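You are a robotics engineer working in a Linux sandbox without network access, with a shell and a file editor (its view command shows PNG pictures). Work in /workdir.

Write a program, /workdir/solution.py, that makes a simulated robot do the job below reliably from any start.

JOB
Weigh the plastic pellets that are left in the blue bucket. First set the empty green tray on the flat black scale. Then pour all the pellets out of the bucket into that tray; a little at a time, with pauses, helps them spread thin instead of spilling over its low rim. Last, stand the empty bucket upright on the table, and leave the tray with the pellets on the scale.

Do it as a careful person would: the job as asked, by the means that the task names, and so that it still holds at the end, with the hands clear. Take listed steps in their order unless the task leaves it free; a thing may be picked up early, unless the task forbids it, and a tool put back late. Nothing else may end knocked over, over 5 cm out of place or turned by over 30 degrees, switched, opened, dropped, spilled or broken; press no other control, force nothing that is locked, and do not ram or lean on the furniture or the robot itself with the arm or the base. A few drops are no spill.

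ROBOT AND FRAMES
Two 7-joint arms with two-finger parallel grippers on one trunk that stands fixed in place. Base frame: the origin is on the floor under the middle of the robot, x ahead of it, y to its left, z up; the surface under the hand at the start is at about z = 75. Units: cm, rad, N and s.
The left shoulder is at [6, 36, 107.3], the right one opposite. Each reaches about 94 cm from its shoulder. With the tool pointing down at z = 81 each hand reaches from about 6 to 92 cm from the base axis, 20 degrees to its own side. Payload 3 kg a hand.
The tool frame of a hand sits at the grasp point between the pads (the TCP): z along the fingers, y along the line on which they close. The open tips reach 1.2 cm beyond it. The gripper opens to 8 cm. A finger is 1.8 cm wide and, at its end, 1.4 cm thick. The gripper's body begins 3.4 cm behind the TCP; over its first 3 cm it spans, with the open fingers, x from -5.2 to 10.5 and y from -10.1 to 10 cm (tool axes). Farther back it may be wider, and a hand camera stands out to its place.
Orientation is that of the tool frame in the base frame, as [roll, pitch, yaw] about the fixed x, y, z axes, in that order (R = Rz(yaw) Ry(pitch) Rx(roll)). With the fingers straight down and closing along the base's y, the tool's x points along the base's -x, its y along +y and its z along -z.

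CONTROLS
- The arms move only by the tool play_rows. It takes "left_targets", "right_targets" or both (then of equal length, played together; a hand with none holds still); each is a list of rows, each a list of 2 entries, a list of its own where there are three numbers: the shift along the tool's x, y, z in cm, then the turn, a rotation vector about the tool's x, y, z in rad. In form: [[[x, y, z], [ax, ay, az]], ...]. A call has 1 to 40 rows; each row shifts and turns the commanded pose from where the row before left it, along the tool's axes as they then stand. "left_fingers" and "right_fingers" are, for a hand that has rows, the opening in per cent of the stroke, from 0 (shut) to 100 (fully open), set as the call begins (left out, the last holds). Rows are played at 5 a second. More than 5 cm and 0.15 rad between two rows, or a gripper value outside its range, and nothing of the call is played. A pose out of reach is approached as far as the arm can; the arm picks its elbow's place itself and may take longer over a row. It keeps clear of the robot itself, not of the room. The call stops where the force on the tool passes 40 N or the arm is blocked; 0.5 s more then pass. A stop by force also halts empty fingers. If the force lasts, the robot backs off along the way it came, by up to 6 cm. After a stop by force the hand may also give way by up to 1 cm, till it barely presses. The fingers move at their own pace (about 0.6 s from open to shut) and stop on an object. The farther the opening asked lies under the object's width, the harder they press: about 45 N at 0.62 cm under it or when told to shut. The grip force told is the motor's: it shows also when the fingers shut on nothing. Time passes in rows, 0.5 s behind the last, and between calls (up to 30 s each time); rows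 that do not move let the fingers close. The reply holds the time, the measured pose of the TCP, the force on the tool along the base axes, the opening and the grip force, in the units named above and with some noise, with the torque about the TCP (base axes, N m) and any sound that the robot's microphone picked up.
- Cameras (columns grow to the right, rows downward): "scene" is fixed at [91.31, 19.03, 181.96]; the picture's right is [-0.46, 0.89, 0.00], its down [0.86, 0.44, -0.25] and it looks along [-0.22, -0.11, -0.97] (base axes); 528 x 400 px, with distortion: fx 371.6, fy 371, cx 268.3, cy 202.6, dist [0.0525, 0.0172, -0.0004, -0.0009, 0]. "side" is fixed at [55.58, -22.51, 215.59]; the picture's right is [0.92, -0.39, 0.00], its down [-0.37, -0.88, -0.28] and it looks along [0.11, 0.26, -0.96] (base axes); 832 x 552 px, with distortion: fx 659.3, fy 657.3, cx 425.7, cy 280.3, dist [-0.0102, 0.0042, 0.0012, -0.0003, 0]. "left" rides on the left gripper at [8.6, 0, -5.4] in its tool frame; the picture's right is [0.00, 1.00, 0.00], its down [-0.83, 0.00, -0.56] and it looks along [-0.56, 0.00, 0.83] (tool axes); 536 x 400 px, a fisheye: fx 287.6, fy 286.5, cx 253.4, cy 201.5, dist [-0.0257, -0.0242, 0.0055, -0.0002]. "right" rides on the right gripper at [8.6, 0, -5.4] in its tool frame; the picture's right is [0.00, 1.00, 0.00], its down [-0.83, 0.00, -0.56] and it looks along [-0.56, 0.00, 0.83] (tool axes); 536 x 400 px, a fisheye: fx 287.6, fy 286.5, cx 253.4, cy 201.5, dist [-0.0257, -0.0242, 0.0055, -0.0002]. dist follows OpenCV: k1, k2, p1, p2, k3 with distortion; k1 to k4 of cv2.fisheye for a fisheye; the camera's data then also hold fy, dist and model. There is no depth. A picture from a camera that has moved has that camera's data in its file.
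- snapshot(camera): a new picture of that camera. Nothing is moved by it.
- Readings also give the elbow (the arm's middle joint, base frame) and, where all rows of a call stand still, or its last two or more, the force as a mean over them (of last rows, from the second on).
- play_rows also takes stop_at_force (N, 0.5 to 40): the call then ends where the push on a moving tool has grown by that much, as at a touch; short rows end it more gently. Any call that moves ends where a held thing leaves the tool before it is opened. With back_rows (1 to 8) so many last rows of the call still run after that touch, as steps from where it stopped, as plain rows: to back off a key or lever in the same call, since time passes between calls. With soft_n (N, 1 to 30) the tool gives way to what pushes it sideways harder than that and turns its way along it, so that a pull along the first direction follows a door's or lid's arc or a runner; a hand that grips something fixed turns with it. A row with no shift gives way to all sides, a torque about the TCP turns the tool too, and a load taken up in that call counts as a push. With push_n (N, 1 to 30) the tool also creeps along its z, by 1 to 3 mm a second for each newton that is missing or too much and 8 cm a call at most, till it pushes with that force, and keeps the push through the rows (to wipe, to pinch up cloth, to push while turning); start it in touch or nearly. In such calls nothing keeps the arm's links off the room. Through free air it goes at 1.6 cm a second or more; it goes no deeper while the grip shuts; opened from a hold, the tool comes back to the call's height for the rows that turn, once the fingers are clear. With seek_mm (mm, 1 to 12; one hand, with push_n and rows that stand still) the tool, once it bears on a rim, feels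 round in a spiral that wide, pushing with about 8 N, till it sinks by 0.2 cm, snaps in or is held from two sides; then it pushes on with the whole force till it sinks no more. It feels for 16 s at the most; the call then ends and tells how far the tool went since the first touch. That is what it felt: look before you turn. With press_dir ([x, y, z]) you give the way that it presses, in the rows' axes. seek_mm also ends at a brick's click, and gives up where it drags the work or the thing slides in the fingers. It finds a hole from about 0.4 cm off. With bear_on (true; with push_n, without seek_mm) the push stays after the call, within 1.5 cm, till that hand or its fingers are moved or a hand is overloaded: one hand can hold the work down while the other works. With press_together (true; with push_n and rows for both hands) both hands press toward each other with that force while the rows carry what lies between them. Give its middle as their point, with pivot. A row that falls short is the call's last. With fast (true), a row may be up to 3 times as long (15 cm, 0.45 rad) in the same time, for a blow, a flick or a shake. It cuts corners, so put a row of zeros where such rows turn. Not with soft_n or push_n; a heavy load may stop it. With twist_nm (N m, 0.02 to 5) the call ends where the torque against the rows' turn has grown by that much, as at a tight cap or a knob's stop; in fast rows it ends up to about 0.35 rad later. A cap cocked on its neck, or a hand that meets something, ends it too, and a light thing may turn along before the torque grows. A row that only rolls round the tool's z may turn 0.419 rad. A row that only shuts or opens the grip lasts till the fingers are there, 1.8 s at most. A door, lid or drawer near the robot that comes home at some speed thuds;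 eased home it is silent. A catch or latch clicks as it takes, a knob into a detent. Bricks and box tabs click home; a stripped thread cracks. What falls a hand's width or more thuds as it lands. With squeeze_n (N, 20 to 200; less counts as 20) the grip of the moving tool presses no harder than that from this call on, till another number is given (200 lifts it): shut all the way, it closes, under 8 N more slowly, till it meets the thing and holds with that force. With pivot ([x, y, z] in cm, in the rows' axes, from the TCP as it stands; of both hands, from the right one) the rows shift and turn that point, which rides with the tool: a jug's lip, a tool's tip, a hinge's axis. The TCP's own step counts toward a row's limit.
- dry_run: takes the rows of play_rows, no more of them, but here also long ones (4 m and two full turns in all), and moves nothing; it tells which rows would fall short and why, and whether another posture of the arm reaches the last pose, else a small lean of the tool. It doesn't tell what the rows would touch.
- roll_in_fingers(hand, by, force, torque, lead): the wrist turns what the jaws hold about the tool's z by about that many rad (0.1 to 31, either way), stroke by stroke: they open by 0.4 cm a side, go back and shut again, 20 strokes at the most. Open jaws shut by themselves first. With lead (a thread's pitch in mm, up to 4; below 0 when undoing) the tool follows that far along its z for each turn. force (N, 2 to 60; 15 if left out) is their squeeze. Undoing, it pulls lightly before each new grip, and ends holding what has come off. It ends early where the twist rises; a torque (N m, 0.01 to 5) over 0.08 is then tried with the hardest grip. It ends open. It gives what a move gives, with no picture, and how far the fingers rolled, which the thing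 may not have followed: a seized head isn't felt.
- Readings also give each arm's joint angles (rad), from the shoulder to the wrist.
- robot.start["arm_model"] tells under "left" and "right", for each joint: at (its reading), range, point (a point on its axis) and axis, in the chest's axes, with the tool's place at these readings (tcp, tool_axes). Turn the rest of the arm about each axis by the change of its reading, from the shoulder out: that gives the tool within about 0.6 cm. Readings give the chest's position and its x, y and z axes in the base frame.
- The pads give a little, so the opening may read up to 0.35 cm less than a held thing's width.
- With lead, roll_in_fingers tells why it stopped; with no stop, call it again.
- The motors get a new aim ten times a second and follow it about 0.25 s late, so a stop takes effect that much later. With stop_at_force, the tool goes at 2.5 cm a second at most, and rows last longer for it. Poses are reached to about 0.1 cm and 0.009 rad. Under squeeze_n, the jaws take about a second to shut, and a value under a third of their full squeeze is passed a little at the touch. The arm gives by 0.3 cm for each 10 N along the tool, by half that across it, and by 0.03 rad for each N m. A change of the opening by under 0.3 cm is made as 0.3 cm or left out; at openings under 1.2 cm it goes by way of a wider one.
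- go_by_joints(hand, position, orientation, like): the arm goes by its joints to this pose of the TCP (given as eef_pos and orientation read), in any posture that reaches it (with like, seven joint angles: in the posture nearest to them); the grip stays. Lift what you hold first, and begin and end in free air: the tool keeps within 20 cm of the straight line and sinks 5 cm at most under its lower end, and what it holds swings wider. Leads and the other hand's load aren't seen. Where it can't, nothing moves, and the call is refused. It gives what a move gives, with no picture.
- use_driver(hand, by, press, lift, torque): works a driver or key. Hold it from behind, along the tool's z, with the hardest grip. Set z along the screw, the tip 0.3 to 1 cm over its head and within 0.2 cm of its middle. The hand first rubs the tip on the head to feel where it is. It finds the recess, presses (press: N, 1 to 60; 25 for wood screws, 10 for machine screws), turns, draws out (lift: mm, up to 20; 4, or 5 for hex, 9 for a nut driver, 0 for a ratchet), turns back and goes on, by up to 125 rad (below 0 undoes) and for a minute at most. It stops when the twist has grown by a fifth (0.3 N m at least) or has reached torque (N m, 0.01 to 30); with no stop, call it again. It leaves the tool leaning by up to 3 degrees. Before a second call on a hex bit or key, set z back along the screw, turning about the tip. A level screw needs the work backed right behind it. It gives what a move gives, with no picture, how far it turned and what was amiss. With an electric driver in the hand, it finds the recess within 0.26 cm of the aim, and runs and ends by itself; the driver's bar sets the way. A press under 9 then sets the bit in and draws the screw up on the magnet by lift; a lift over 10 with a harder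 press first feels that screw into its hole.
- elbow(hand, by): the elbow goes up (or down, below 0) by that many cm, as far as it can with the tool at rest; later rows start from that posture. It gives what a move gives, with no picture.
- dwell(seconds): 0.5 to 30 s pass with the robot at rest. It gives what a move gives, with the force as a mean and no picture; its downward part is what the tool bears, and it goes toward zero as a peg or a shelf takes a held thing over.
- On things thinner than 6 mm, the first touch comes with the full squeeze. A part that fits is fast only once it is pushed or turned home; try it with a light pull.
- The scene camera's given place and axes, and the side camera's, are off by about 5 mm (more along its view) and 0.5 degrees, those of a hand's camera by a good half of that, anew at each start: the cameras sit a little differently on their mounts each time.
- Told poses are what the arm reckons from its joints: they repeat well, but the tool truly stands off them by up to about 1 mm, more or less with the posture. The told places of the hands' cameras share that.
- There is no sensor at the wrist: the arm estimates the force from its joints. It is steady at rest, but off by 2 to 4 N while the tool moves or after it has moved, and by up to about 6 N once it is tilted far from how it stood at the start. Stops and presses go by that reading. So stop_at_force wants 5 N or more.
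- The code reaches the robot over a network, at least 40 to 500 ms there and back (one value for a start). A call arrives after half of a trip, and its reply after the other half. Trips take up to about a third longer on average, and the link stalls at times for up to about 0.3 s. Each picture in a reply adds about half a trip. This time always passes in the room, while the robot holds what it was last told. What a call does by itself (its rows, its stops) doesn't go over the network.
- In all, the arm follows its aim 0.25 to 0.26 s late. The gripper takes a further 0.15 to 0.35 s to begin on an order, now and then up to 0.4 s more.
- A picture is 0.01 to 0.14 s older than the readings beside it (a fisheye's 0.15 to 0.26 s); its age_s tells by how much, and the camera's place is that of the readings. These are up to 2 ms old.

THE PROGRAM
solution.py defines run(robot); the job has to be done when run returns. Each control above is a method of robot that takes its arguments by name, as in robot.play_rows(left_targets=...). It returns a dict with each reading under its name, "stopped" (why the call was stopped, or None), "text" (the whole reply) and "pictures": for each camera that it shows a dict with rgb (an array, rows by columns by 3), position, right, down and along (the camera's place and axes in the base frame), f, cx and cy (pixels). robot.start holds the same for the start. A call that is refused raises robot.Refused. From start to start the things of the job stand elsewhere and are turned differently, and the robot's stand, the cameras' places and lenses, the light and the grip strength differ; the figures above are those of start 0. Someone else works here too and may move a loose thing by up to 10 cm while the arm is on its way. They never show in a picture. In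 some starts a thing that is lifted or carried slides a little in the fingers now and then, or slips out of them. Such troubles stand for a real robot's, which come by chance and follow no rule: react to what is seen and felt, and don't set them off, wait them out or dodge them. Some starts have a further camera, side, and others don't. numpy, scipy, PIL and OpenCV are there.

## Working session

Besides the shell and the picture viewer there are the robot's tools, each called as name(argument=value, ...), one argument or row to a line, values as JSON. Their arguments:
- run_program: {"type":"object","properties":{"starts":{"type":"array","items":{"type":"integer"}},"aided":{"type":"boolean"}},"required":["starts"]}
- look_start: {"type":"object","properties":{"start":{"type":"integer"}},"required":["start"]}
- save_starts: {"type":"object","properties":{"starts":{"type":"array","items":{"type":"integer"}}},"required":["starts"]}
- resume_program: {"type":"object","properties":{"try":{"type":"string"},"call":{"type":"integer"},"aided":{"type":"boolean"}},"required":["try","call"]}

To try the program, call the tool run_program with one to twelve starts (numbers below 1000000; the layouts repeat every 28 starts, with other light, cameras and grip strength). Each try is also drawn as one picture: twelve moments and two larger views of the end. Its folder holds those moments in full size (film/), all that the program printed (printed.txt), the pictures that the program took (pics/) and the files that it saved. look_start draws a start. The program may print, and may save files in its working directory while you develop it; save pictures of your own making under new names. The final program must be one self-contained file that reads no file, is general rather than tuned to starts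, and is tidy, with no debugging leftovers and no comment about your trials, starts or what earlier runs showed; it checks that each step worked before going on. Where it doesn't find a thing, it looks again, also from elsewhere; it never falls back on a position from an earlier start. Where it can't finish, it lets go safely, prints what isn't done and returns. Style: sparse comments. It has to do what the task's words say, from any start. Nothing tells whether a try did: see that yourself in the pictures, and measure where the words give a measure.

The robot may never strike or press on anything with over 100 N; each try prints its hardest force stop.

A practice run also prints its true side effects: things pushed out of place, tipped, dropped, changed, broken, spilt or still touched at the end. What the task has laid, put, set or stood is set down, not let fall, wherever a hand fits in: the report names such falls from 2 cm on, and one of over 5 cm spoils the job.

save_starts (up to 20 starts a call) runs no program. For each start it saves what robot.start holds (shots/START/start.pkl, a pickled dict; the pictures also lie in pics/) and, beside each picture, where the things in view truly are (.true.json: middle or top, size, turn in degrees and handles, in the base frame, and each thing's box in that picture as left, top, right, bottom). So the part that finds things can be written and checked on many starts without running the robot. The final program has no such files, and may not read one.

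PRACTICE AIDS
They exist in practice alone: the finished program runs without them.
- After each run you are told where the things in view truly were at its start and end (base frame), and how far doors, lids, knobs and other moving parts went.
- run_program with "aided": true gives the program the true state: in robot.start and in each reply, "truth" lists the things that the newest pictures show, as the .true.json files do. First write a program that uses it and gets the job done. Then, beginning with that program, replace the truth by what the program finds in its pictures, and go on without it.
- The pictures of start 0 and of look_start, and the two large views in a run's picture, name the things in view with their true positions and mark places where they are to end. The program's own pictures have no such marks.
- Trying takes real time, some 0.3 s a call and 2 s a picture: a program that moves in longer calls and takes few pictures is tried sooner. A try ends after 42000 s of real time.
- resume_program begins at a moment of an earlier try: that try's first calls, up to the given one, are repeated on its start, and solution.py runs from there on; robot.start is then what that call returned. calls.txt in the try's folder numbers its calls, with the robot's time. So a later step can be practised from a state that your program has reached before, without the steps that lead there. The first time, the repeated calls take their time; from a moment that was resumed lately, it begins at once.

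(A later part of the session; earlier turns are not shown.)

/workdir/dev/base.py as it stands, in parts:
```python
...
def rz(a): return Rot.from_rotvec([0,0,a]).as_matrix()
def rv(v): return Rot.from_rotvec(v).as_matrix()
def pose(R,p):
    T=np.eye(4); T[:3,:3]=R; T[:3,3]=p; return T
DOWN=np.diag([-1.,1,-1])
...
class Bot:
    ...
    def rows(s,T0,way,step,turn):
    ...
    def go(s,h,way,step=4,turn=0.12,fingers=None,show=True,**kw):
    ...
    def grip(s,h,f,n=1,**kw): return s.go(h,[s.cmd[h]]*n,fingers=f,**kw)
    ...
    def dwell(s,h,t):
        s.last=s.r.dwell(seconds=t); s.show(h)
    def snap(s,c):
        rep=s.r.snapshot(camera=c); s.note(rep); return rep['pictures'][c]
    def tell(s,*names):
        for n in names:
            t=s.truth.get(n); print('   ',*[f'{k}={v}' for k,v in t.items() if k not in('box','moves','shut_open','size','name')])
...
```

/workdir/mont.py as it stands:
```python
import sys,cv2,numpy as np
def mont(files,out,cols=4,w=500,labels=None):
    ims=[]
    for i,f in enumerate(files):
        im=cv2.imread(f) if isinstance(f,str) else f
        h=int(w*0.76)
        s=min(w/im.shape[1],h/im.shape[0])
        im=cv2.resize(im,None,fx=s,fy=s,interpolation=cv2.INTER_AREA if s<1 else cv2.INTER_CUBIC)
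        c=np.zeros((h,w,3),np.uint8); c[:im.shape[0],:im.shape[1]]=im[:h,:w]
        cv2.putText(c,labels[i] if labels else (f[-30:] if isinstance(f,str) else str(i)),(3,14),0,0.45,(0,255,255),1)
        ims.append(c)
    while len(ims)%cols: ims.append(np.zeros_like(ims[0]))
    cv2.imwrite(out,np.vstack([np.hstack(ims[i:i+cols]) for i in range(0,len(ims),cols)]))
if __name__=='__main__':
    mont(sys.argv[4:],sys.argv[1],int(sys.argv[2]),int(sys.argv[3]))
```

```bash
cd /workdir; R=$(ls -d runs/* | tail -1); cut -c1-200 $R/printed.txt | head -30;  python3 mont.py v/a.png 3 640 $(ls $R/pics/*.png | grep -v 000_ | head -12)
```

```text
t=1.4 left p=[73.02, 30.0, 113.04] err=[-0.02  0.   -0.04] [-0.001  0.003 -0.   ] F=[-0.5, -0.3, -0.1] M=[0.0, -0.17, 0.0] w=8.0 g=0.0 q=[0.08, 0.38, 0.01, 1.4, -0.0, 1.36, 0.09]
t=3.0 left p=[65.0, 41.92, 112.95] err=[ 0.   -0.08  0.05] [ 0.003 -0.001  0.001] F=[1.5, -0.2, -1.0] M=[0.14, 0.11, 0.05] w=8.0 g=0.1 q=[-0.04, 0.1, -0.06, 1.79, 0.01, 1.25, -0.11]
t=5.1 left p=[64.98, 16.21, 107.97] err=[0.02 0.01 0.03] [-0.004  0.    -0.002] F=[1.7, 0.6, 0.1] M=[0.0, 0.12, 0.08] w=8.0 g=0.0 q=[0.21, 0.22, 0.13, 1.76, -0.03, 1.16, 0.35]
t=9.6 left p=[64.97, 16.19, 98.7] err=[ 0.03 -0.01  0.  ] [-0.001  0.002  0.001] F=[1.3, 0.6, 0.0] M=[-0.01, 0.06, 0.15] w=8.0 g=0.1 q=[0.21, 0.31, 0.12, 1.88, -0.04, 0.95, 0.35]
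t=13.0 right p=[42.99, -0.0, 94.98] err=[0.02 0.01 0.01] [ 0.     0.001 -0.001] F=[-1.8, -1.4, -1.3] M=[0.03, -0.34, -0.06] w=8.0 g=0.0 q=[1.14, 0.03, -0.33, 2.44, 2.51, 0.26, -2.64]
t=14.7 left p=[64.98, 16.23, 98.7] err=[0.02 0.03 0.  ] [-0.004  0.    -0.002] F=[0.8, 1.5, -0.3] M=[-0.1, 0.08, 0.03] w=2.87 g=36.0 q=[0.21, 0.31, 0.12, 1.88, -0.05, 0.96, 0.36]
    centre=[65.0, 30.3, 88.2] yaw=0.0 tilt=0 foot_top_z=[75.0, 101.5]
    centre=[65.0, 17.0, 98.8] handles=[[65.0, 15.7, 98.7]] axis=[1.0, 0.0, 0.0] pivot=[65.0, 30.3, 99.5] now=93.0
t=16.5 left p=[64.98, 16.21, 98.71] err=[ 0.02  0.01 -0.01] [-0.008  0.    -0.002] F=[0.7, 0.4, -0.4] M=[0.45, 0.07, 0.18] w=2.86 g=36.0 q=[0.21, 0.31, 0.12, 1.88, -0.05, 0.96, 0.36]
t=17.5 left p=[64.98, 16.2, 99.66] err=[0.02 0.   0.04] [-0.008  0.    -0.002] F=[-1.0, 0.7, -3.0] M=[0.24, -0.06, 0.22] w=2.81 g=36.0 q=[0.21, 0.3, 0.12, 1.87, -0.05, 0.98, 0.36]
t=19.1 left p=[64.98, 16.2, 99.65] err=[0.02 0.   0.05] [-0.008  0.    -0.002] F=[-0.5, 0.0, -2.8] M=[0.07, -0.03, 0.11] w=2.81 g=36.3 q=[0.21, 0.3, 0.12, 1.87, -0.05, 0.98, 0.36]
    centre=[65.0, 29.8, 88.7] yaw=0.0 tilt=2 foot_top_z=[74.8, 102.5]
    centre=[65.0, 17.0, 99.8] handles=[[65.0, 15.7, 99.8]] axis=[1.0, 0.0, 0.0] pivot=[65.0, 30.3, 99.9] now=93.0
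t=20.6 left p=[64.98, 16.18, 101.54] err=[ 0.02 -0.02  0.16] [ 0.013 -0.    -0.002] F=[1.4, 0.8, -4.8] M=[-0.59, 0.07, -0.07] w=2.73 g=35.9 q=[0.2, 0.27, 0.13, 1.86, -0.03, 1.01, 0.34]
t=22.2 left p=[64.99, 16.17, 101.55] err=[ 0.01 -0.03  0.15] [0.011 0.    0.001] F=[1.6, 0.5, -4.6] M=[-0.55, 0.16, -0.03] w=2.73 g=35.8 q=[0.2, 0.27, 0.13, 1.86, -0.03, 1.01, 0.34]
    centre=[65.0, 28.8, 89.5] yaw=0.0 tilt=8 foot_top_z=[74.5, 104.5]
    centre=[65.0, 17.0, 101.7] handles=[[65.0, 15.7, 101.8]] axis=[1.0, 0.0, 0.0] pivot=[65.0, 30.3, 100.6] now=93.0
t=24.2 left p=[65.01, 16.17, 104.67] err=[-0.01 -0.03  0.03] [-0.001 -0.003 -0.002] F=[1.0, -0.3, -5.9] M=[-0.44, 0.05, 0.02] w=2.73 g=36.2 q=[0.21, 0.24, 0.13, 1.82, -0.04, 1.08, 0.35]
t=25.9 left p=[65.05, 16.15, 104.65] err=[-0.05 -0.05  0.05] [-0.002  0.    -0.002] F=[0.8, -0.5, -5.7] M=[-0.38, 0.07, 0.01] w=2.73 g=35.4 q=[0.21, 0.25, 0.13, 1.81, -0.04, 1.09, 0.35]
    centre=[65.1, 28.9, 92.8] yaw=0.0 tilt=7 foot_top_z=[77.9, 107.6]
    centre=[65.0, 17.0, 104.8] handles=[[65.0, 15.7, 104.9]] axis=[1.0, 0.0, 0.0] pivot=[65.0, 30.2, 103.9] now=93.0
t=27.4 left p=[65.05, 16.15, 104.65] err=[-0.05 -0.05  0.05] [-0.002  0.    -0.002] F=[0.7, -0.5, -5.7] M=[-0.39, 0.07, 0.01] w=2.73 g=36.3 q=[0.21, 0.25, 0.13, 1.81, -0.04, 1.09, 0.35]
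t=28.6 left p=[65.05, 16.15, 104.65] err=[-0.05 -0.05  0.05] [-0.002  0.    -0.002] F=[0.7, -0.5, -5.7] M=[-0.4, 0.07, 0.03] w=2.73 g=36.5 q=[0.21, 0.25, 0.13, 1.81, -0.04, 1.09, 0.35]
t=39.2 left p=[65.05, 16.15, 104.65] err=[-0.05 -0.05  0.05] [-0.002  0.    -0.002] F=[0.7, -0.5, -5.6] M=[-0.38, 0.06, 0.02] w=2.73 g=35.8 q=[0.21, 0.25, 0.13, 1.81, -0.04, 1.09, 0.35]
    centre=[65.1, 28.9, 92.7] yaw=0.0 tilt=7 foot_top_z=[77.9, 107.6]
    centre=[65.0, 17.0, 104.8] handles=[[65.0, 15.7, 104.9]] axis=[1.0, 0.0, 0.0] pivot=[65.0, 30.2, 103.9] now=93.0
t=42.4 left p=[64.97, 16.22, 98.85] err=[ 0.03  0.02 -0.15] [-0.036  0.    -0.   ] F=[1.8, -1.2, -0.5] M=[0.57, 0.19, 0.12] w=2.82 g=36.0 q=[0.22, 0.31, 0.12, 1.87, -0.08, 0.97, 0.38]
t=44.7 left p=[64.96, 16.25, 98.87] err=[ 0.04  0.05 -0.17] [-0.03   0.002  0.001] F=[1.6, 0.3, -0.5] M=[-0.01, 0.18, 0.09] w=8.0 g=0.0 q=[0.22, 0.31, 0.12, 1.87, -0.08, 0.97, 0.38]
t=46.1 left p=[64.96, 16.22, 112.04] err=[ 0.04  0.02 -0.04] [-0.004 -0.002  0.   ] F=[0.9, 0.4, -1.7] M=[-0.08, 0.07, -0.06] w=8.0 g=0.0 q=[0.21, 0.2, 0.13, 1.68, -0.03, 1.26, 0.34]
```

View /workdir/v/a.png

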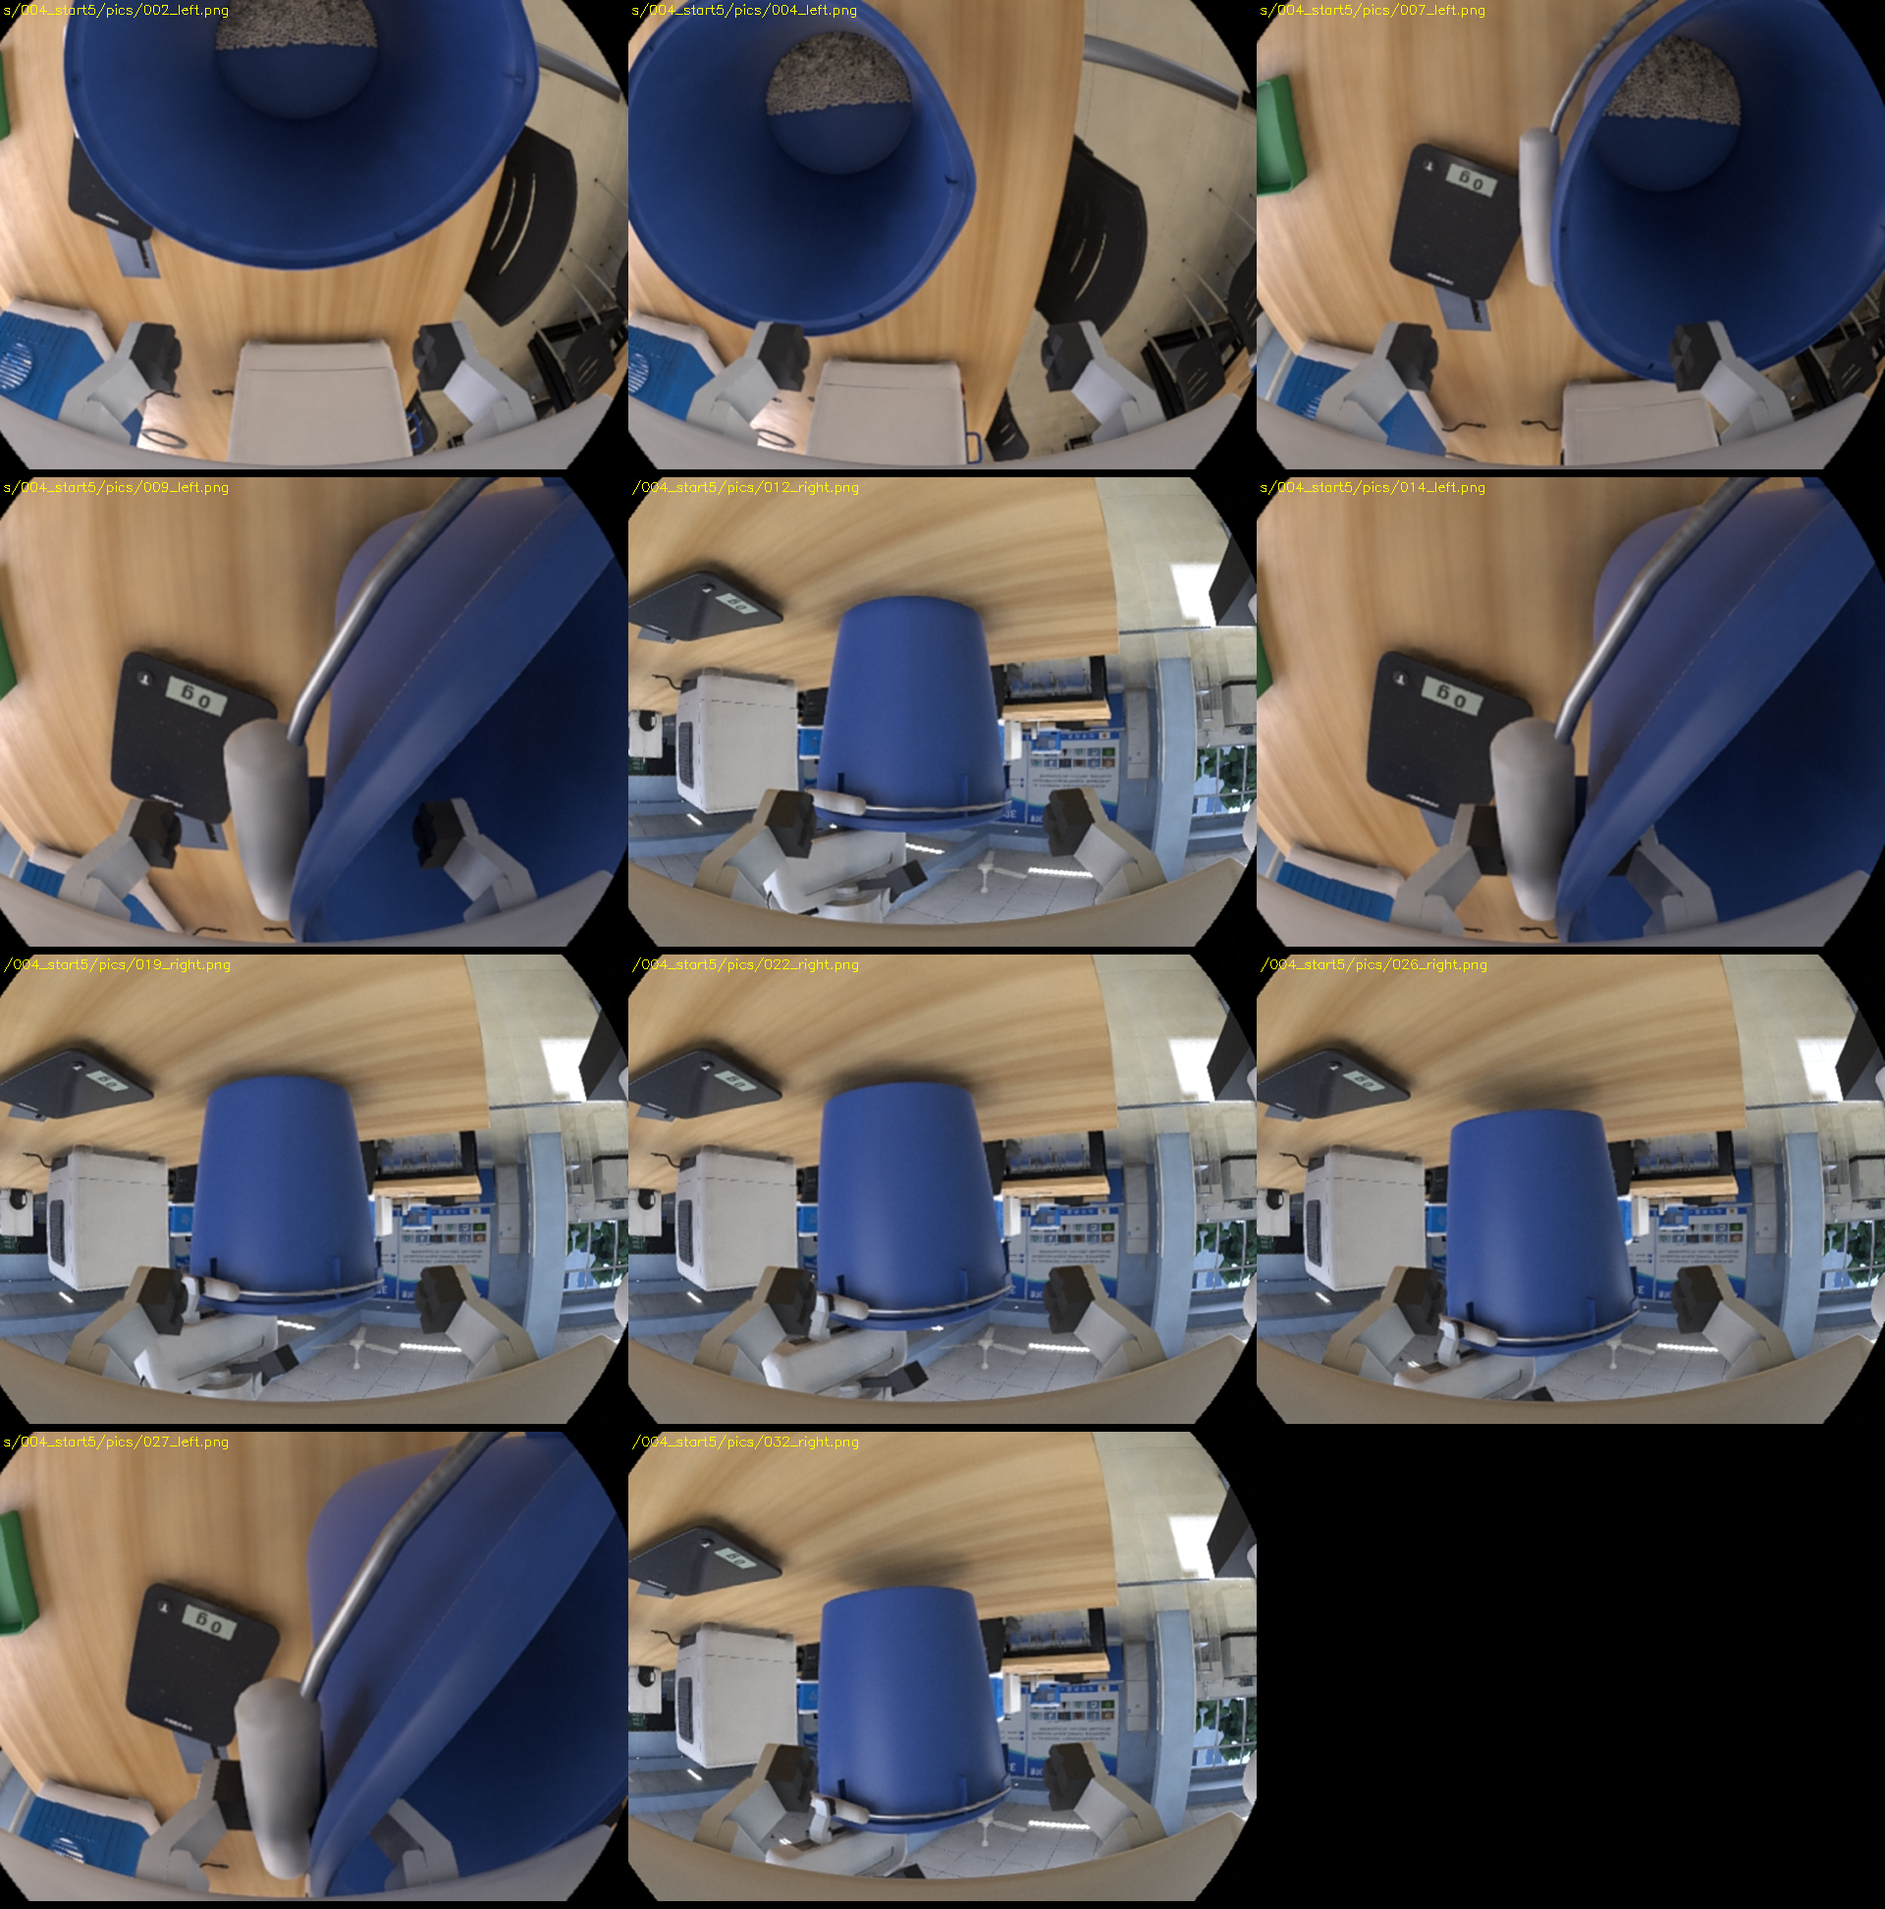

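```bash
cd /workdir; cat > dev/cam.py <<'E'
import json,cv2,numpy as np
def load(f):
    d=json.load(open(f.replace('.png','.json'))); d['rgb']=cv2.imread(f)[:,:,::-1].copy(); return d
def project(pic,P):
    P=np.asarray(P,float); q=(P-np.array(pic['position']))@np.array([pic['right'],pic['down'],pic['along']]).T
    k=list(pic.get('dist',[]))+[0]*5
    if pic.get('model')=='fisheye':
        r=np.hypot(q[...,0],q[...,1])+1e-9; t=np.arctan2(r,q[...,2]); t2=t*t
        s=t*(1+t2*(k[0]+t2*(k[1]+t2*(k[2]+t2*k[3]))))/r; x=q[...,0]*s; y=q[...,1]*s
    else:
        a=q[...,0]/q[...,2]; b=q[...,1]/q[...,2]; r2=a*a+b*b; s=1+r2*(k[0]+r2*(k[1]+r2*k[4]))
        x=a*s+2*k[2]*a*b+k[3]*(r2+2*a*a); y=b*s+k[2]*(r2+2*b*b)+2*k[3]*a*b
    return np.stack([pic['f']*x+pic['cx'],pic.get('fy',pic['f'])*y+pic['cy']],-1)
def ortho(pic,c,z,half,res):
    g=np.arange(-half,half,res); X,Y=np.meshgrid(c[0]+g,c[1]-g)
    uv=project(pic,np.stack([X,Y,np.full_like(X,z)],-1)).astype(np.float32)
    return cv2.remap(pic['rgb'],uv[...,0],uv[...,1],cv2.INTER_CUBIC)
E
python3 - <<'E'
import sys; sys.path.insert(0,'dev')
from cam import *
o=[]
for f,c,z,rs in [('runs/003_start0/pics/002_left.png',(75,35),101.3,(13,14)),('runs/004_start5/pics/004_left.png',(65,30),101.3,(13,14)),('runs/004_start5/pics/004_left.png',(65,30),75.6,(9,10))]:
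    im=ortho(load(f),c,z,16,0.05)[:,:,::-1].copy(); im=(255*(im/255.)**0.6).astype(np.uint8)
    for r in rs:
        for a in range(0,360,3): cv2.circle(im,(int(320+r*20*np.cos(np.radians(a))),int(320+r*20*np.sin(np.radians(a)))),1,(0,255,255),-1)
    o.append(im)
cv2.imwrite('v/a.png',np.hstack(o))
E
```

```text
(no output)
```

View /workdir/v/a.png

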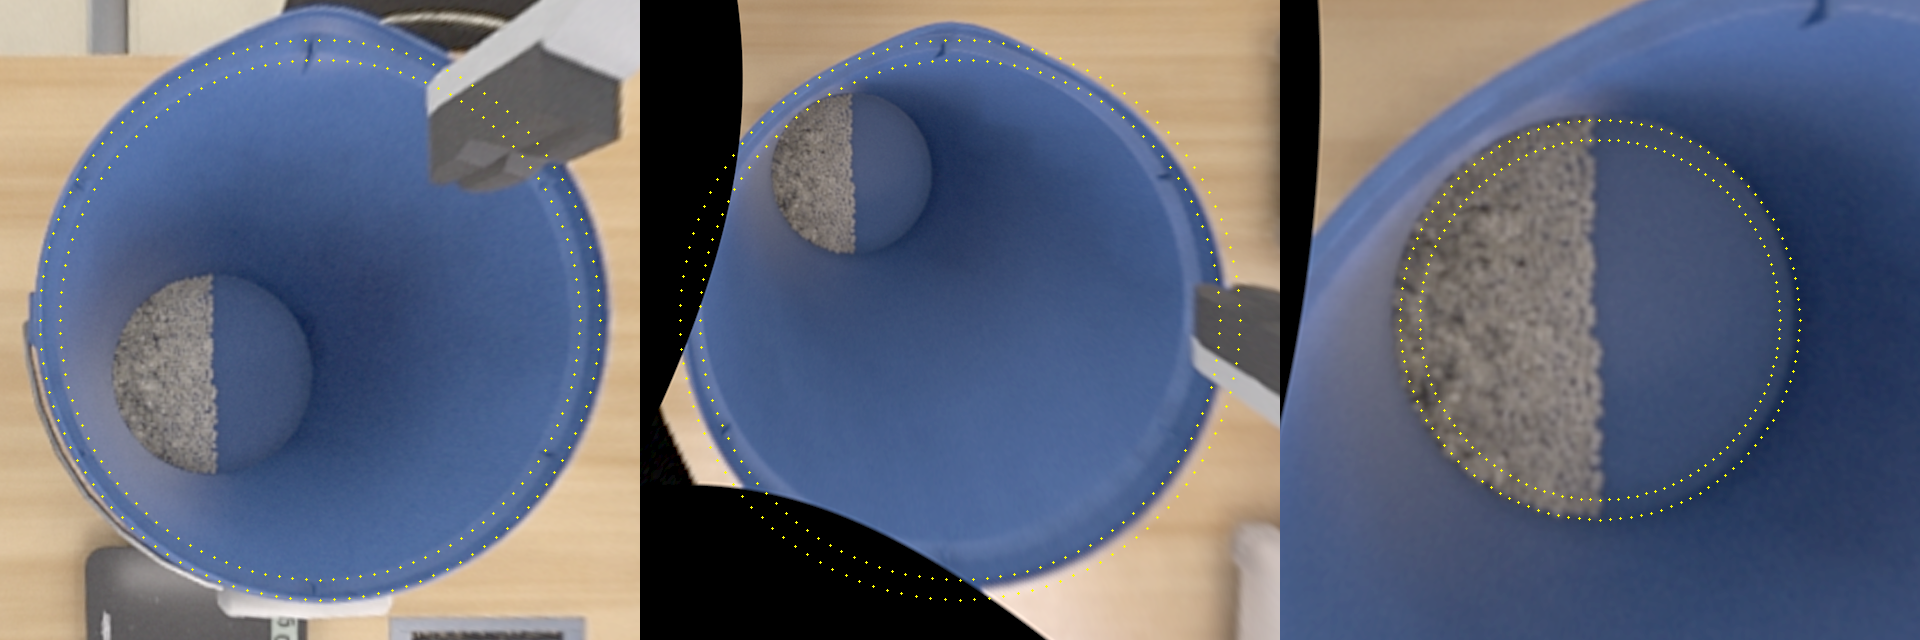

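```bash
cd /workdir; cat > dev/e2.py <<'E'
def run(robot):
    b=Bot(robot)
    B=b.truth['bucket']; c=np.array(B['centre']); yaw=np.radians(B['yaw'])
    t=np.array(b.truth['finished parts tray']['centre']); sc=np.array(b.truth['pellet scale']['centre'])
    goal=np.array([sc[0]-2,sc[1],76.8])
    b.go('left',pose(DOWN,[66,42,114]),show=False); b.dwell('left',0.6); b.snap('left')
    b.go('right',pose(DOWN,[t[0],t[1]-6.7,88]),fingers=50,show=False); b.r.dwell(seconds=0.5); b.snap('right')
    b.go('right',pose(DOWN,[t[0],t[1]-6.7,77.3]),step=2,show=False)
    b.grip('right',0); b.snap('right')
    b.go('right',[pose(DOWN,[t[0],t[1]-6.7,80.5]),pose(DOWN,goal+[0,-6.7,3.6])],step=2,show=False);b.snap('right'); b.tell('finished parts tray')
    b.go('right',pose(DOWN,goal+[0,-6.7,2.3]),step=0.5)
    b.grip('right',40,show=False)
    b.go('right',pose(DOWN,goal+[0,-6.7,22]),show=False); b.r.dwell(seconds=0.5);b.snap('right'); b.tell('finished parts tray')
    b.go('right',pose(DOWN@rv([0,-0.35,0]),[goal[0]-21,goal[1]+3,93]))
    TB=pose(rz(yaw),[c[0],c[1],75])
    GR=pose(rv([np.radians(7),0,0])@DOWN,[0,-14.0,23.7])
    G=TB@GR
    b.go('left',G@pose(np.eye(3),[0,0,-10]),show=False); b.go('left',G,step=1.5,show=False)
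    b.grip('left',0,squeeze_n=200)
    LIP=np.array([0,14.8,26.3])
    def at(th,lip):
        R=rv([-np.radians(th),0,0]); return pose(R,np.array(lip)-R@LIP)@GR
    l0=TB[:3,3]+LIP
    b.go('left',at(0,l0+[0,0,10]),step=1.5); b.snap('right'); b.tell('bucket','bucket handle')
    lip=goal+[0,-3,6.5]
    way=[]
    for th in range(5,86,5):
        s=th/85; a=np.radians(th)
        p=l0*(1-s)+lip*s; p[2]=84+26.3*np.cos(a)-4.8*np.sin(a)*(1-s)
        way.append(at(th,p))
    print(robot.dry_run(left_targets=b.rows(b.cmd['left'],way+[at(130,lip)],100,3))['text'])
    for k in (way[:6],way[6:12],way[12:]):
        b.go('left',k,step=1.5,turn=0.05); b.snap('right'); b.tell('bucket','bucket handle')
    for th in range(95,131,5):
        b.go('left',at(th,lip),step=0.5,turn=0.01); b.snap('right'); b.r.dwell(seconds=1.5); b.snap('scene'); b.tell('bucket','bucket handle')
    b.snap('left'); b.snap('side')
    b.go('left',[at(95,lip)]+way[::-1]+[at(0,l0+[0,0,10])],step=2,turn=0.08); b.snap('right'); b.tell('bucket','bucket handle')
    b.go('left',G,step=1); b.grip('left',100); b.go('left',G@pose(np.eye(3),[0,0,-10]),show=False)
E
cat dev/base.py dev/e2.py > solution.py
```

```text
(no output)
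```

run_program(
  starts=[0],
  aided=true,
)

```text
start 0: the program ran to its end; ended at 104 s after 69 calls; force stops 0; side effects: none; picture: runs/005_start0/film.png
truly, at the start (base frame, cm): finished parts tray middle [73.0, -23.0, 77.0], turned 0.0 degrees; pellet scale middle [73.1, 9.5, 75.9], turned 91.0 degrees; bucket middle [75.0, 35.0, 88.2], turned 0.0 degrees; aisle row first table top top [144.0, 7.0, 75.0], turned 0.0 degrees; bucket handle middle [75.0, 21.7, 98.8], turned to 93.0 degrees (shut 93.0, open -93.0); pellet scale tare button middle [81.6, 15.1, 76.9], slid to -0.0 (shut 0.0, open 0.2)
truly, at the end (base frame, cm): finished parts tray middle [71.1, 9.7, 78.8], turned 0.0 degrees; pellet scale middle [73.1, 9.5, 75.9], turned 91.0 degrees; bucket middle [75.0, 34.9, 88.2], turned 0.0 degrees; aisle row first table top top [144.0, 7.0, 75.0], turned 0.0 degrees; bucket handle middle [75.0, 21.6, 98.8], turned to 93.0 degrees (shut 93.0, open -93.0); pellet scale tare button middle [81.6, 15.1, 76.9], slid to -0.0 (shut 0.0, open 0.2)
truly, parts that move: bucket handle turns from 93 (shut) to -93 (open) degrees: 93 at the start, 92.1 to 93 on the way, 93 at the end; pellet scale tare button slides from 0 (shut) to 2 (open) mm: -0 at the start, -0 to -0 on the way, -0 at the end
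3] M=[1.0, -0.09, 0.08] w=2.78 g=44.8 q=[-0.44, 0.62, 0.56, 1.71, 1.53, 1.48, -0.69]
    centre=[71.2, -0.2, 100.5] yaw=0.0 tilt=105 foot_top_z=[83.8, 117.3]
    centre=[71.2, 13.6, 110.5] handles=[[71.2, 13.9, 111.8]] axis=[1.0, 0.0, 0.0] pivot=[71.2, 10.6, 97.6] now=92.2
t=67.0 left p=[71.22, 16.25, 110.53] err=[-0.12 -0.01  0.07] [ 0.004 -0.003 -0.003] F=[-0.5, -1.6, -2.3] M=[0.96, -0.07, -0.01] w=2.76 g=45.2 q=[-0.48, 0.67, 0.57, 1.71, 1.55, 1.57, -0.72]
    centre=[71.1, 1.1, 101.5] yaw=0.0 tilt=112 foot_top_z=[83.7, 119.2]
    centre=[71.2, 16.0, 109.8] handles=[[71.2, 16.4, 111.1]] axis=[1.0, 0.0, 0.0] pivot=[71.1, 11.6, 97.3] now=92.4
t=72.3 left p=[71.23, 18.55, 109.53] err=[-0.13  0.05  0.09] [ 0.003 -0.003 -0.003] F=[0.2, -0.7, -2.5] M=[0.81, -0.05, -0.11] w=2.76 g=45.1 q=[-0.51, 0.73, 0.57, 1.7, 1.56, 1.64, -0.74]
    centre=[71.2, 2.7, 101.7] yaw=0.0 tilt=116 foot_top_z=[83.5, 120.0]
    centre=[71.2, 18.2, 108.8] handles=[[71.2, 18.8, 110.0]] axis=[1.0, 0.0, 0.0] pivot=[71.1, 12.8, 96.7] now=92.3
t=77.6 left p=[71.22, 20.79, 108.37] err=[-0.12  0.06  0.08] [ 0.004 -0.     0.003] F=[0.4, -0.3, -2.4] M=[0.98, -0.09, -0.01] w=2.76 g=45.2 q=[-0.55, 0.79, 0.57, 1.68, 1.56, 1.72, -0.77]
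    centre=[71.2, 4.4, 101.8] yaw=0.0 tilt=121 foot_top_z=[83.1, 120.4]
    centre=[71.2, 20.4, 107.7] handles=[[71.1, 21.1, 108.8]] axis=[1.0, 0.0, 0.0] pivot=[71.2, 14.1, 96.0] now=92.2
t=82.7 left p=[71.18, 22.89, 107.06] err=[-0.08  0.05  0.12] [0.007 0.002 0.001] F=[1.3, -1.7, -3.6] M=[0.69, -0.16, -0.22] w=2.78 g=44.9 q=[-0.57, 0.87, 0.57, 1.65, 1.57, 1.8, -0.78]
    centre=[71.1, 6.0, 101.7] yaw=0.0 tilt=125 foot_top_z=[82.8, 120.7]
    centre=[71.1, 22.5, 106.4] handles=[[71.1, 23.2, 107.5]] axis=[1.0, 0.0, 0.0] pivot=[71.1, 15.2, 95.2] now=92.1
t=96.8 left p=[74.94, 20.83, 108.69] err=[ 0.06 -0.17 -0.01] [0.013 0.001 0.004] F=[1.0, -1.5, -3.7] M=[-0.46, -0.04, 0.07] w=2.72 g=45.4 q=[0.21, 0.53, 0.05, 1.28, -0.14, 1.37, 0.28]
    centre=[75.0, 34.9, 98.2] yaw=0.0 tilt=0 foot_top_z=[84.8, 111.6]
    centre=[74.9, 21.6, 108.8] handles=[[74.9, 20.3, 108.8]] axis=[1.0, 0.0, 0.0] pivot=[75.0, 34.9, 109.5] now=93.0
t=100.5 left p=[74.99, 20.89, 98.73] err=[ 0.01 -0.11 -0.04] [0.006 0.001 0.004] F=[1.3, 0.9, -3.4] M=[-0.6, 0.1, -0.09] w=2.72 g=45.0 q=[0.21, 0.58, 0.04, 1.44, -0.15, 1.15, 0.31]
t=102.2 left p=[74.97, 20.96, 98.7] err=[ 0.03 -0.04 -0.  ] [0.011 0.002 0.004] F=[2.0, 0.1, 1.1] M=[0.07, 0.09, 0.0] w=8.0 g=0.0 q=[0.2, 0.58, 0.05, 1.44, -0.15, 1.14, 0.3]
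```

```bash
cd /workdir; R=$(ls -d runs/* | tail -1); sed -e 's/err=.*F=/F=/' -e 's/handles=.*pivot/pivot/' $R/printed.txt | cut -c1-170 | head -42;  python3 mont.py v/a.png 4 480 $(ls $R/pics/*right.png | grep -v 000_ | tail -16)
```

```text
t=3.1 left p=[65.96, 42.0, 114.01] F=[1.2, -0.6, -0.1] M=[0.17, 0.07, -0.05] w=8.0 g=0.0 q=[-0.04, 0.13, -0.06, 1.72, 0.01, 1.29, -0.1]
t=10.4 right p=[72.95, -29.65, 77.28] F=[-2.4, -0.9, 1.6] M=[0.15, -0.32, 0.04] w=0.3 g=45.3 q=[0.1, 0.8, -0.0, 1.68, 0.0, 0.66, 0.09]
    centre=[71.1, 9.8, 80.0] yaw=0.0 tilt=0 foot_top_z=[78.0, 82.0]
t=16.6 right p=[71.08, 2.81, 79.05] F=[-1.1, -0.2, 1.5] M=[0.14, -0.2, 0.12] w=0.3 g=44.8 q=[0.52, 1.03, 0.03, 1.18, -0.04, 0.92, 0.55]
    centre=[71.1, 9.7, 78.8] yaw=0.0 tilt=0 foot_top_z=[76.8, 80.8]
t=22.9 right p=[50.13, 12.51, 92.95] F=[-0.7, -2.5, 2.7] M=[0.22, 0.23, 0.04] w=3.2 g=0.0 q=[0.93, 0.41, -0.07, 1.96, -0.44, 0.59, 1.22]
t=28.5 left p=[75.01, 21.06, 98.67] F=[0.8, 0.4, 1.0] M=[-0.14, 0.01, 0.1] w=2.72 g=45.1 q=[0.21, 0.58, 0.04, 1.44, -0.15, 1.15, 0.31]
t=30.6 left p=[75.04, 20.9, 108.71] F=[0.8, -1.9, -4.8] M=[-0.38, 0.04, 0.02] w=2.72 g=45.1 q=[0.22, 0.53, 0.04, 1.27, -0.14, 1.37, 0.28]
    centre=[75.0, 34.9, 98.2] yaw=0.0 tilt=0 foot_top_z=[84.9, 111.6]
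    centre=[75.0, 21.7, 108.8] pivot=[75.0, 35.0, 109.5] now=93.0
every row is in reach
t=34.3 left p=[73.64, 8.23, 117.34] F=[-0.5, -1.7, -1.7] M=[0.2, -0.06, 0.03] w=2.72 g=44.8 q=[0.15, 0.52, 0.21, 1.15, 0.27, 1.36, 0.29]
    centre=[73.6, 15.4, 101.4] yaw=0.0 tilt=29 foot_top_z=[83.1, 119.7]
    centre=[73.6, 8.9, 117.1] pivot=[73.6, 20.9, 111.2] now=92.9
t=38.5 left p=[72.37, 2.53, 119.59] F=[0.5, -2.8, -4.7] M=[0.45, -0.05, 0.03] w=2.72 g=45.3 q=[0.0, 0.46, 0.39, 1.37, 0.79, 1.13, 0.05]
    centre=[72.2, 0.6, 102.2] yaw=0.0 tilt=59 foot_top_z=[83.5, 120.8]
    centre=[72.3, 2.9, 119.0] pivot=[72.3, 10.2, 107.9] now=92.9
t=41.6 left p=[71.18, 1.31, 114.75] F=[-0.2, -1.2, -3.0] M=[0.73, -0.15, 0.06] w=2.72 g=45.0 q=[-0.16, 0.49, 0.53, 1.59, 1.29, 1.08, -0.39]
    centre=[71.1, -7.6, 99.6] yaw=0.0 tilt=83 foot_top_z=[84.4, 114.9]
    centre=[71.1, 1.4, 114.0] pivot=[71.1, 3.6, 100.9] now=92.8
t=46.3 left p=[71.21, 6.26, 112.25] F=[-0.1, -2.8, -2.1] M=[1.02, -0.09, 0.04] w=2.76 g=45.2 q=[-0.28, 0.53, 0.55, 1.67, 1.42, 1.23, -0.56]
    centre=[71.1, -4.8, 98.6] yaw=0.0 tilt=92 foot_top_z=[84.4, 112.9]
    centre=[71.1, 6.4, 111.5] pivot=[71.1, 6.4, 98.2] now=92.5
t=51.4 left p=[71.21, 8.86, 112.17] F=[0.8, -2.9, -3.5] M=[0.83, 0.01, -0.16] w=2.76 g=45.0 q=[-0.34, 0.55, 0.56, 1.69, 1.47, 1.31, -0.61]
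    centre=[71.2, -3.4, 99.5] yaw=0.0 tilt=97 foot_top_z=[84.2, 114.7]
    centre=[71.2, 8.8, 111.4] pivot=[71.1, 7.8, 98.2] now=92.5
t=56.7 left p=[71.22, 11.37, 111.85] F=[-0.7, -3.0, -2.9] M=[1.01, -0.1, 0.08] w=2.76 g=45.4 q=[-0.39, 0.58, 0.56, 1.7, 1.5, 1.4, -0.65]
    centre=[71.1, -1.9, 100.2] yaw=0.0 tilt=101 foot_top_z=[84.0, 116.4]
    centre=[71.2, 11.2, 111.1] pivot=[71.2, 9.2, 98.0] now=92.4
t=61.8 left p=[71.24, 13.79, 111.26] F=[-0.3, -2.0, -1.3] M=[1.0, -0.09, 0.08] w=2.78 g=44.8 q=[-0.44, 0.62, 0.56, 1.71, 1.53, 1.48, -0.69]
    centre=[71.2, -0.2, 100.5] yaw=0.0 tilt=105 foot_top_z=[83.8, 117.3]
    centre=[71.2, 13.6, 110.5] pivot=[71.2, 10.6, 97.6] now=92.2
t=67.0 left p=[71.22, 16.25, 110.53] F=[-0.5, -1.6, -2.3] M=[0.96, -0.07, -0.01] w=2.76 g=45.2 q=[-0.48, 0.67, 0.57, 1.71, 1.55, 1.57, -0.72]
    centre=[71.1, 1.1, 101.5] yaw=0.0 tilt=112 foot_top_z=[83.7, 119.2]
    centre=[71.2, 16.0, 109.8] pivot=[71.1, 11.6, 97.3] now=92.4
t=72.3 left p=[71.23, 18.55, 109.53] F=[0.2, -0.7, -2.5] M=[0.81, -0.05, -0.11] w=2.76 g=45.1 q=[-0.51, 0.73, 0.57, 1.7, 1.56, 1.64, -0.74]
    centre=[71.2, 2.7, 101.7] yaw=0.0 tilt=116 foot_top_z=[83.5, 120.0]
    centre=[71.2, 18.2, 108.8] pivot=[71.1, 12.8, 96.7] now=92.3
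t=77.6 left p=[71.22, 20.79, 108.37] F=[0.4, -0.3, -2.4] M=[0.98, -0.09, -0.01] w=2.76 g=45.2 q=[-0.55, 0.79, 0.57, 1.68, 1.56, 1.72, -0.77]
    centre=[71.2, 4.4, 101.8] yaw=0.0 tilt=121 foot_top_z=[83.1, 120.4]
    centre=[71.2, 20.4, 107.7] pivot=[71.2, 14.1, 96.0] now=92.2
t=82.7 left p=[71.18, 22.89, 107.06] F=[1.3, -1.7, -3.6] M=[0.69, -0.16, -0.22] w=2.78 g=44.9 q=[-0.57, 0.87, 0.57, 1.65, 1.57, 1.8, -0.78]
```

View /workdir/v/a.png

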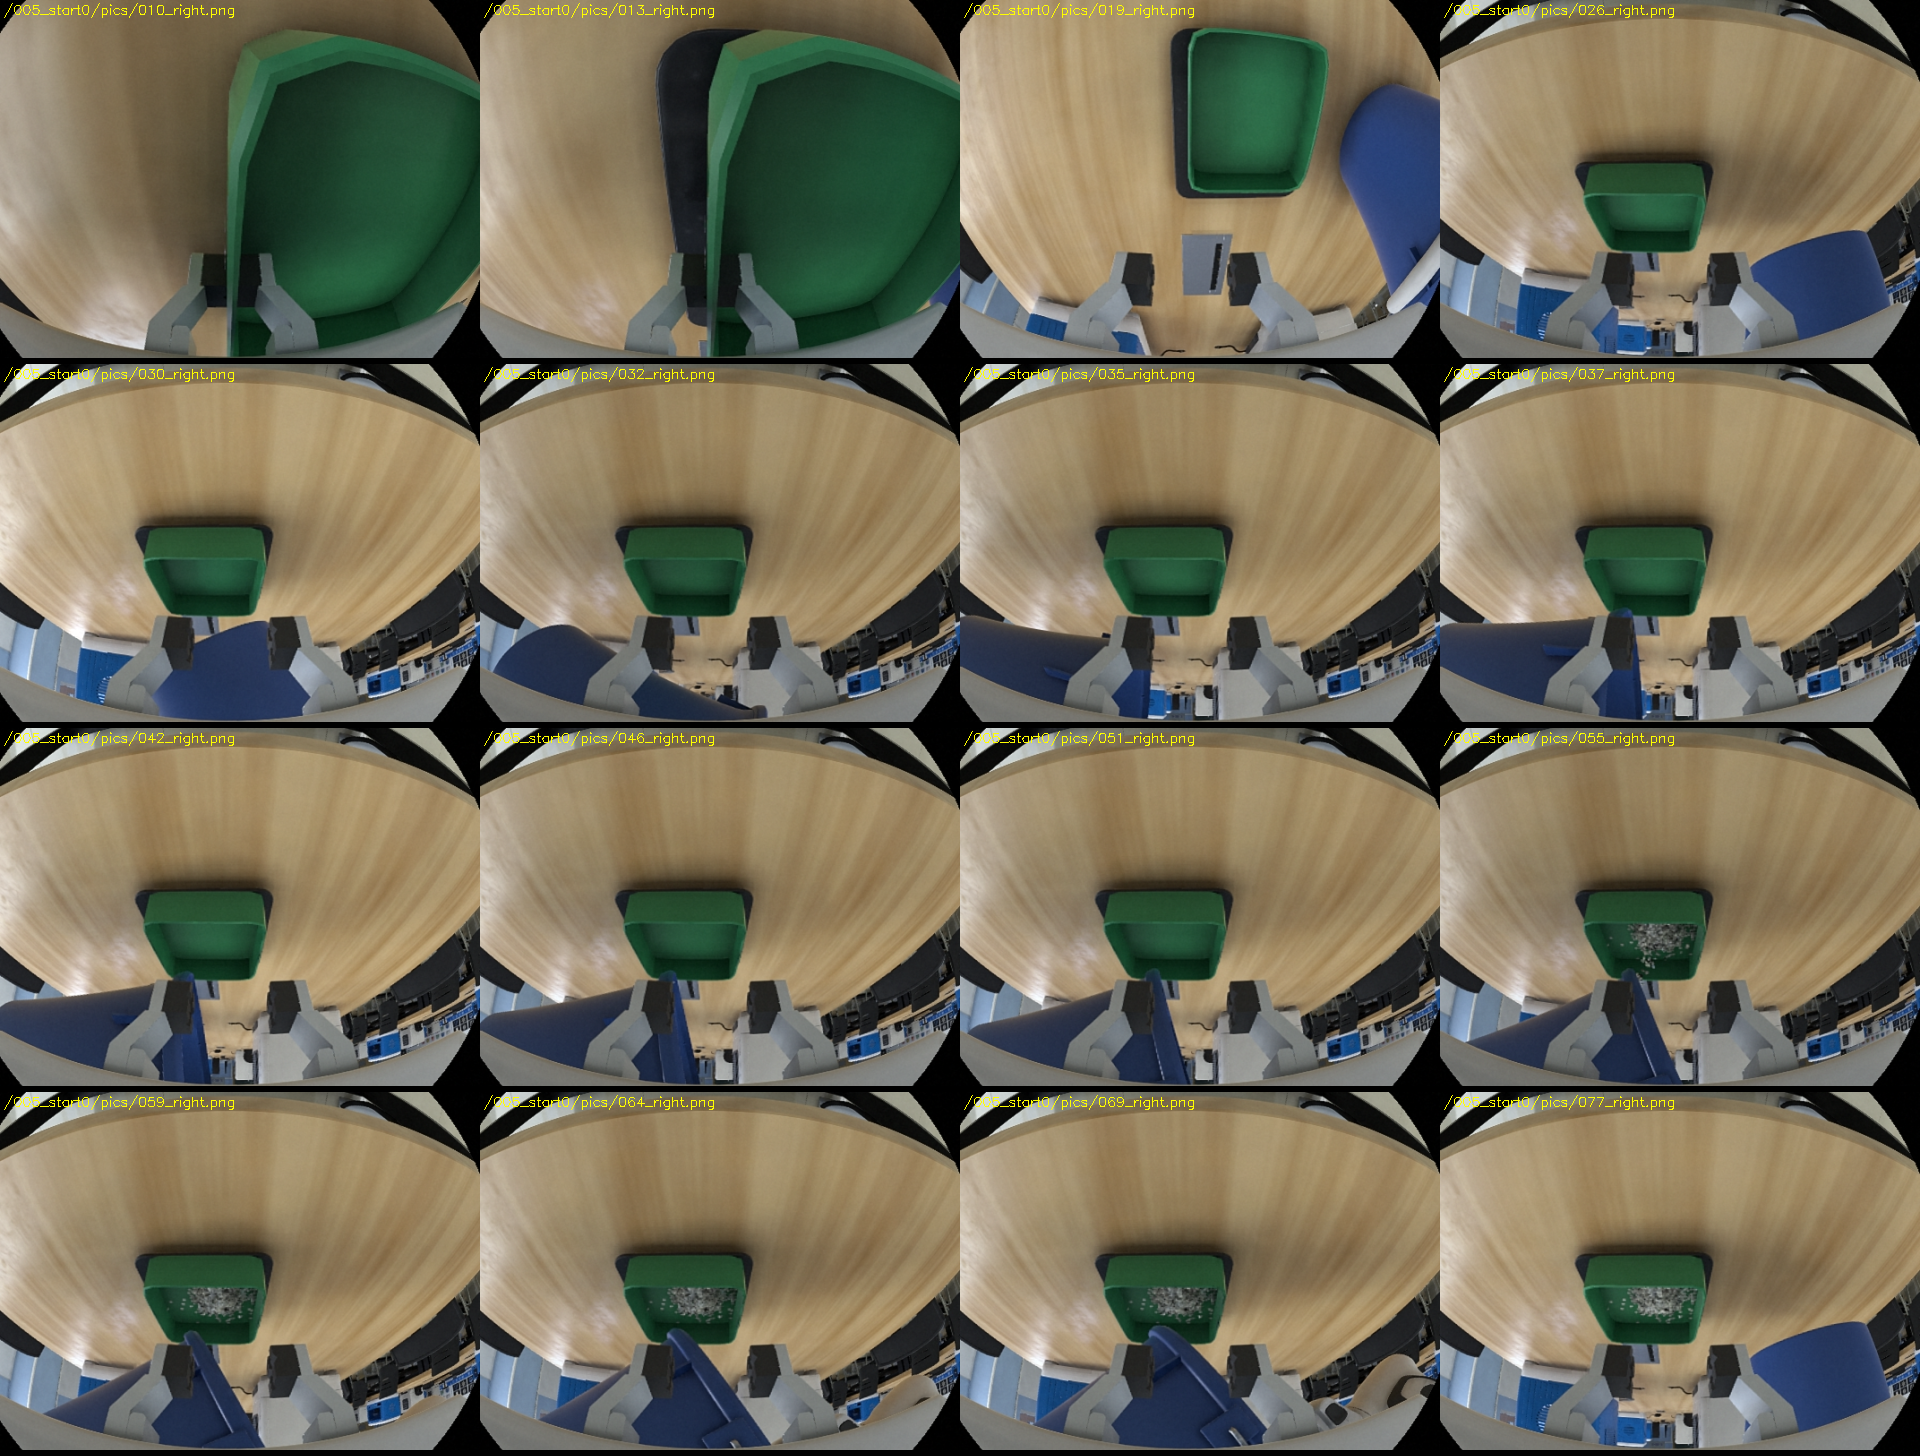

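```bash
cd /workdir; R=$(ls -d runs/* | tail -1); ls $R/film; python3 -c "
import cv2;print(cv2.imread('$R/film.png').shape)"
```

```text
00_0s.png
01_15s.png
02_27s.png
03_42s.png
04_49s.png
05_59s.png
06_59s.png
07_70s.png
08_75s.png
09_80s.png
10_95s.png
11_104s.png
(1000, 1280, 3)
```

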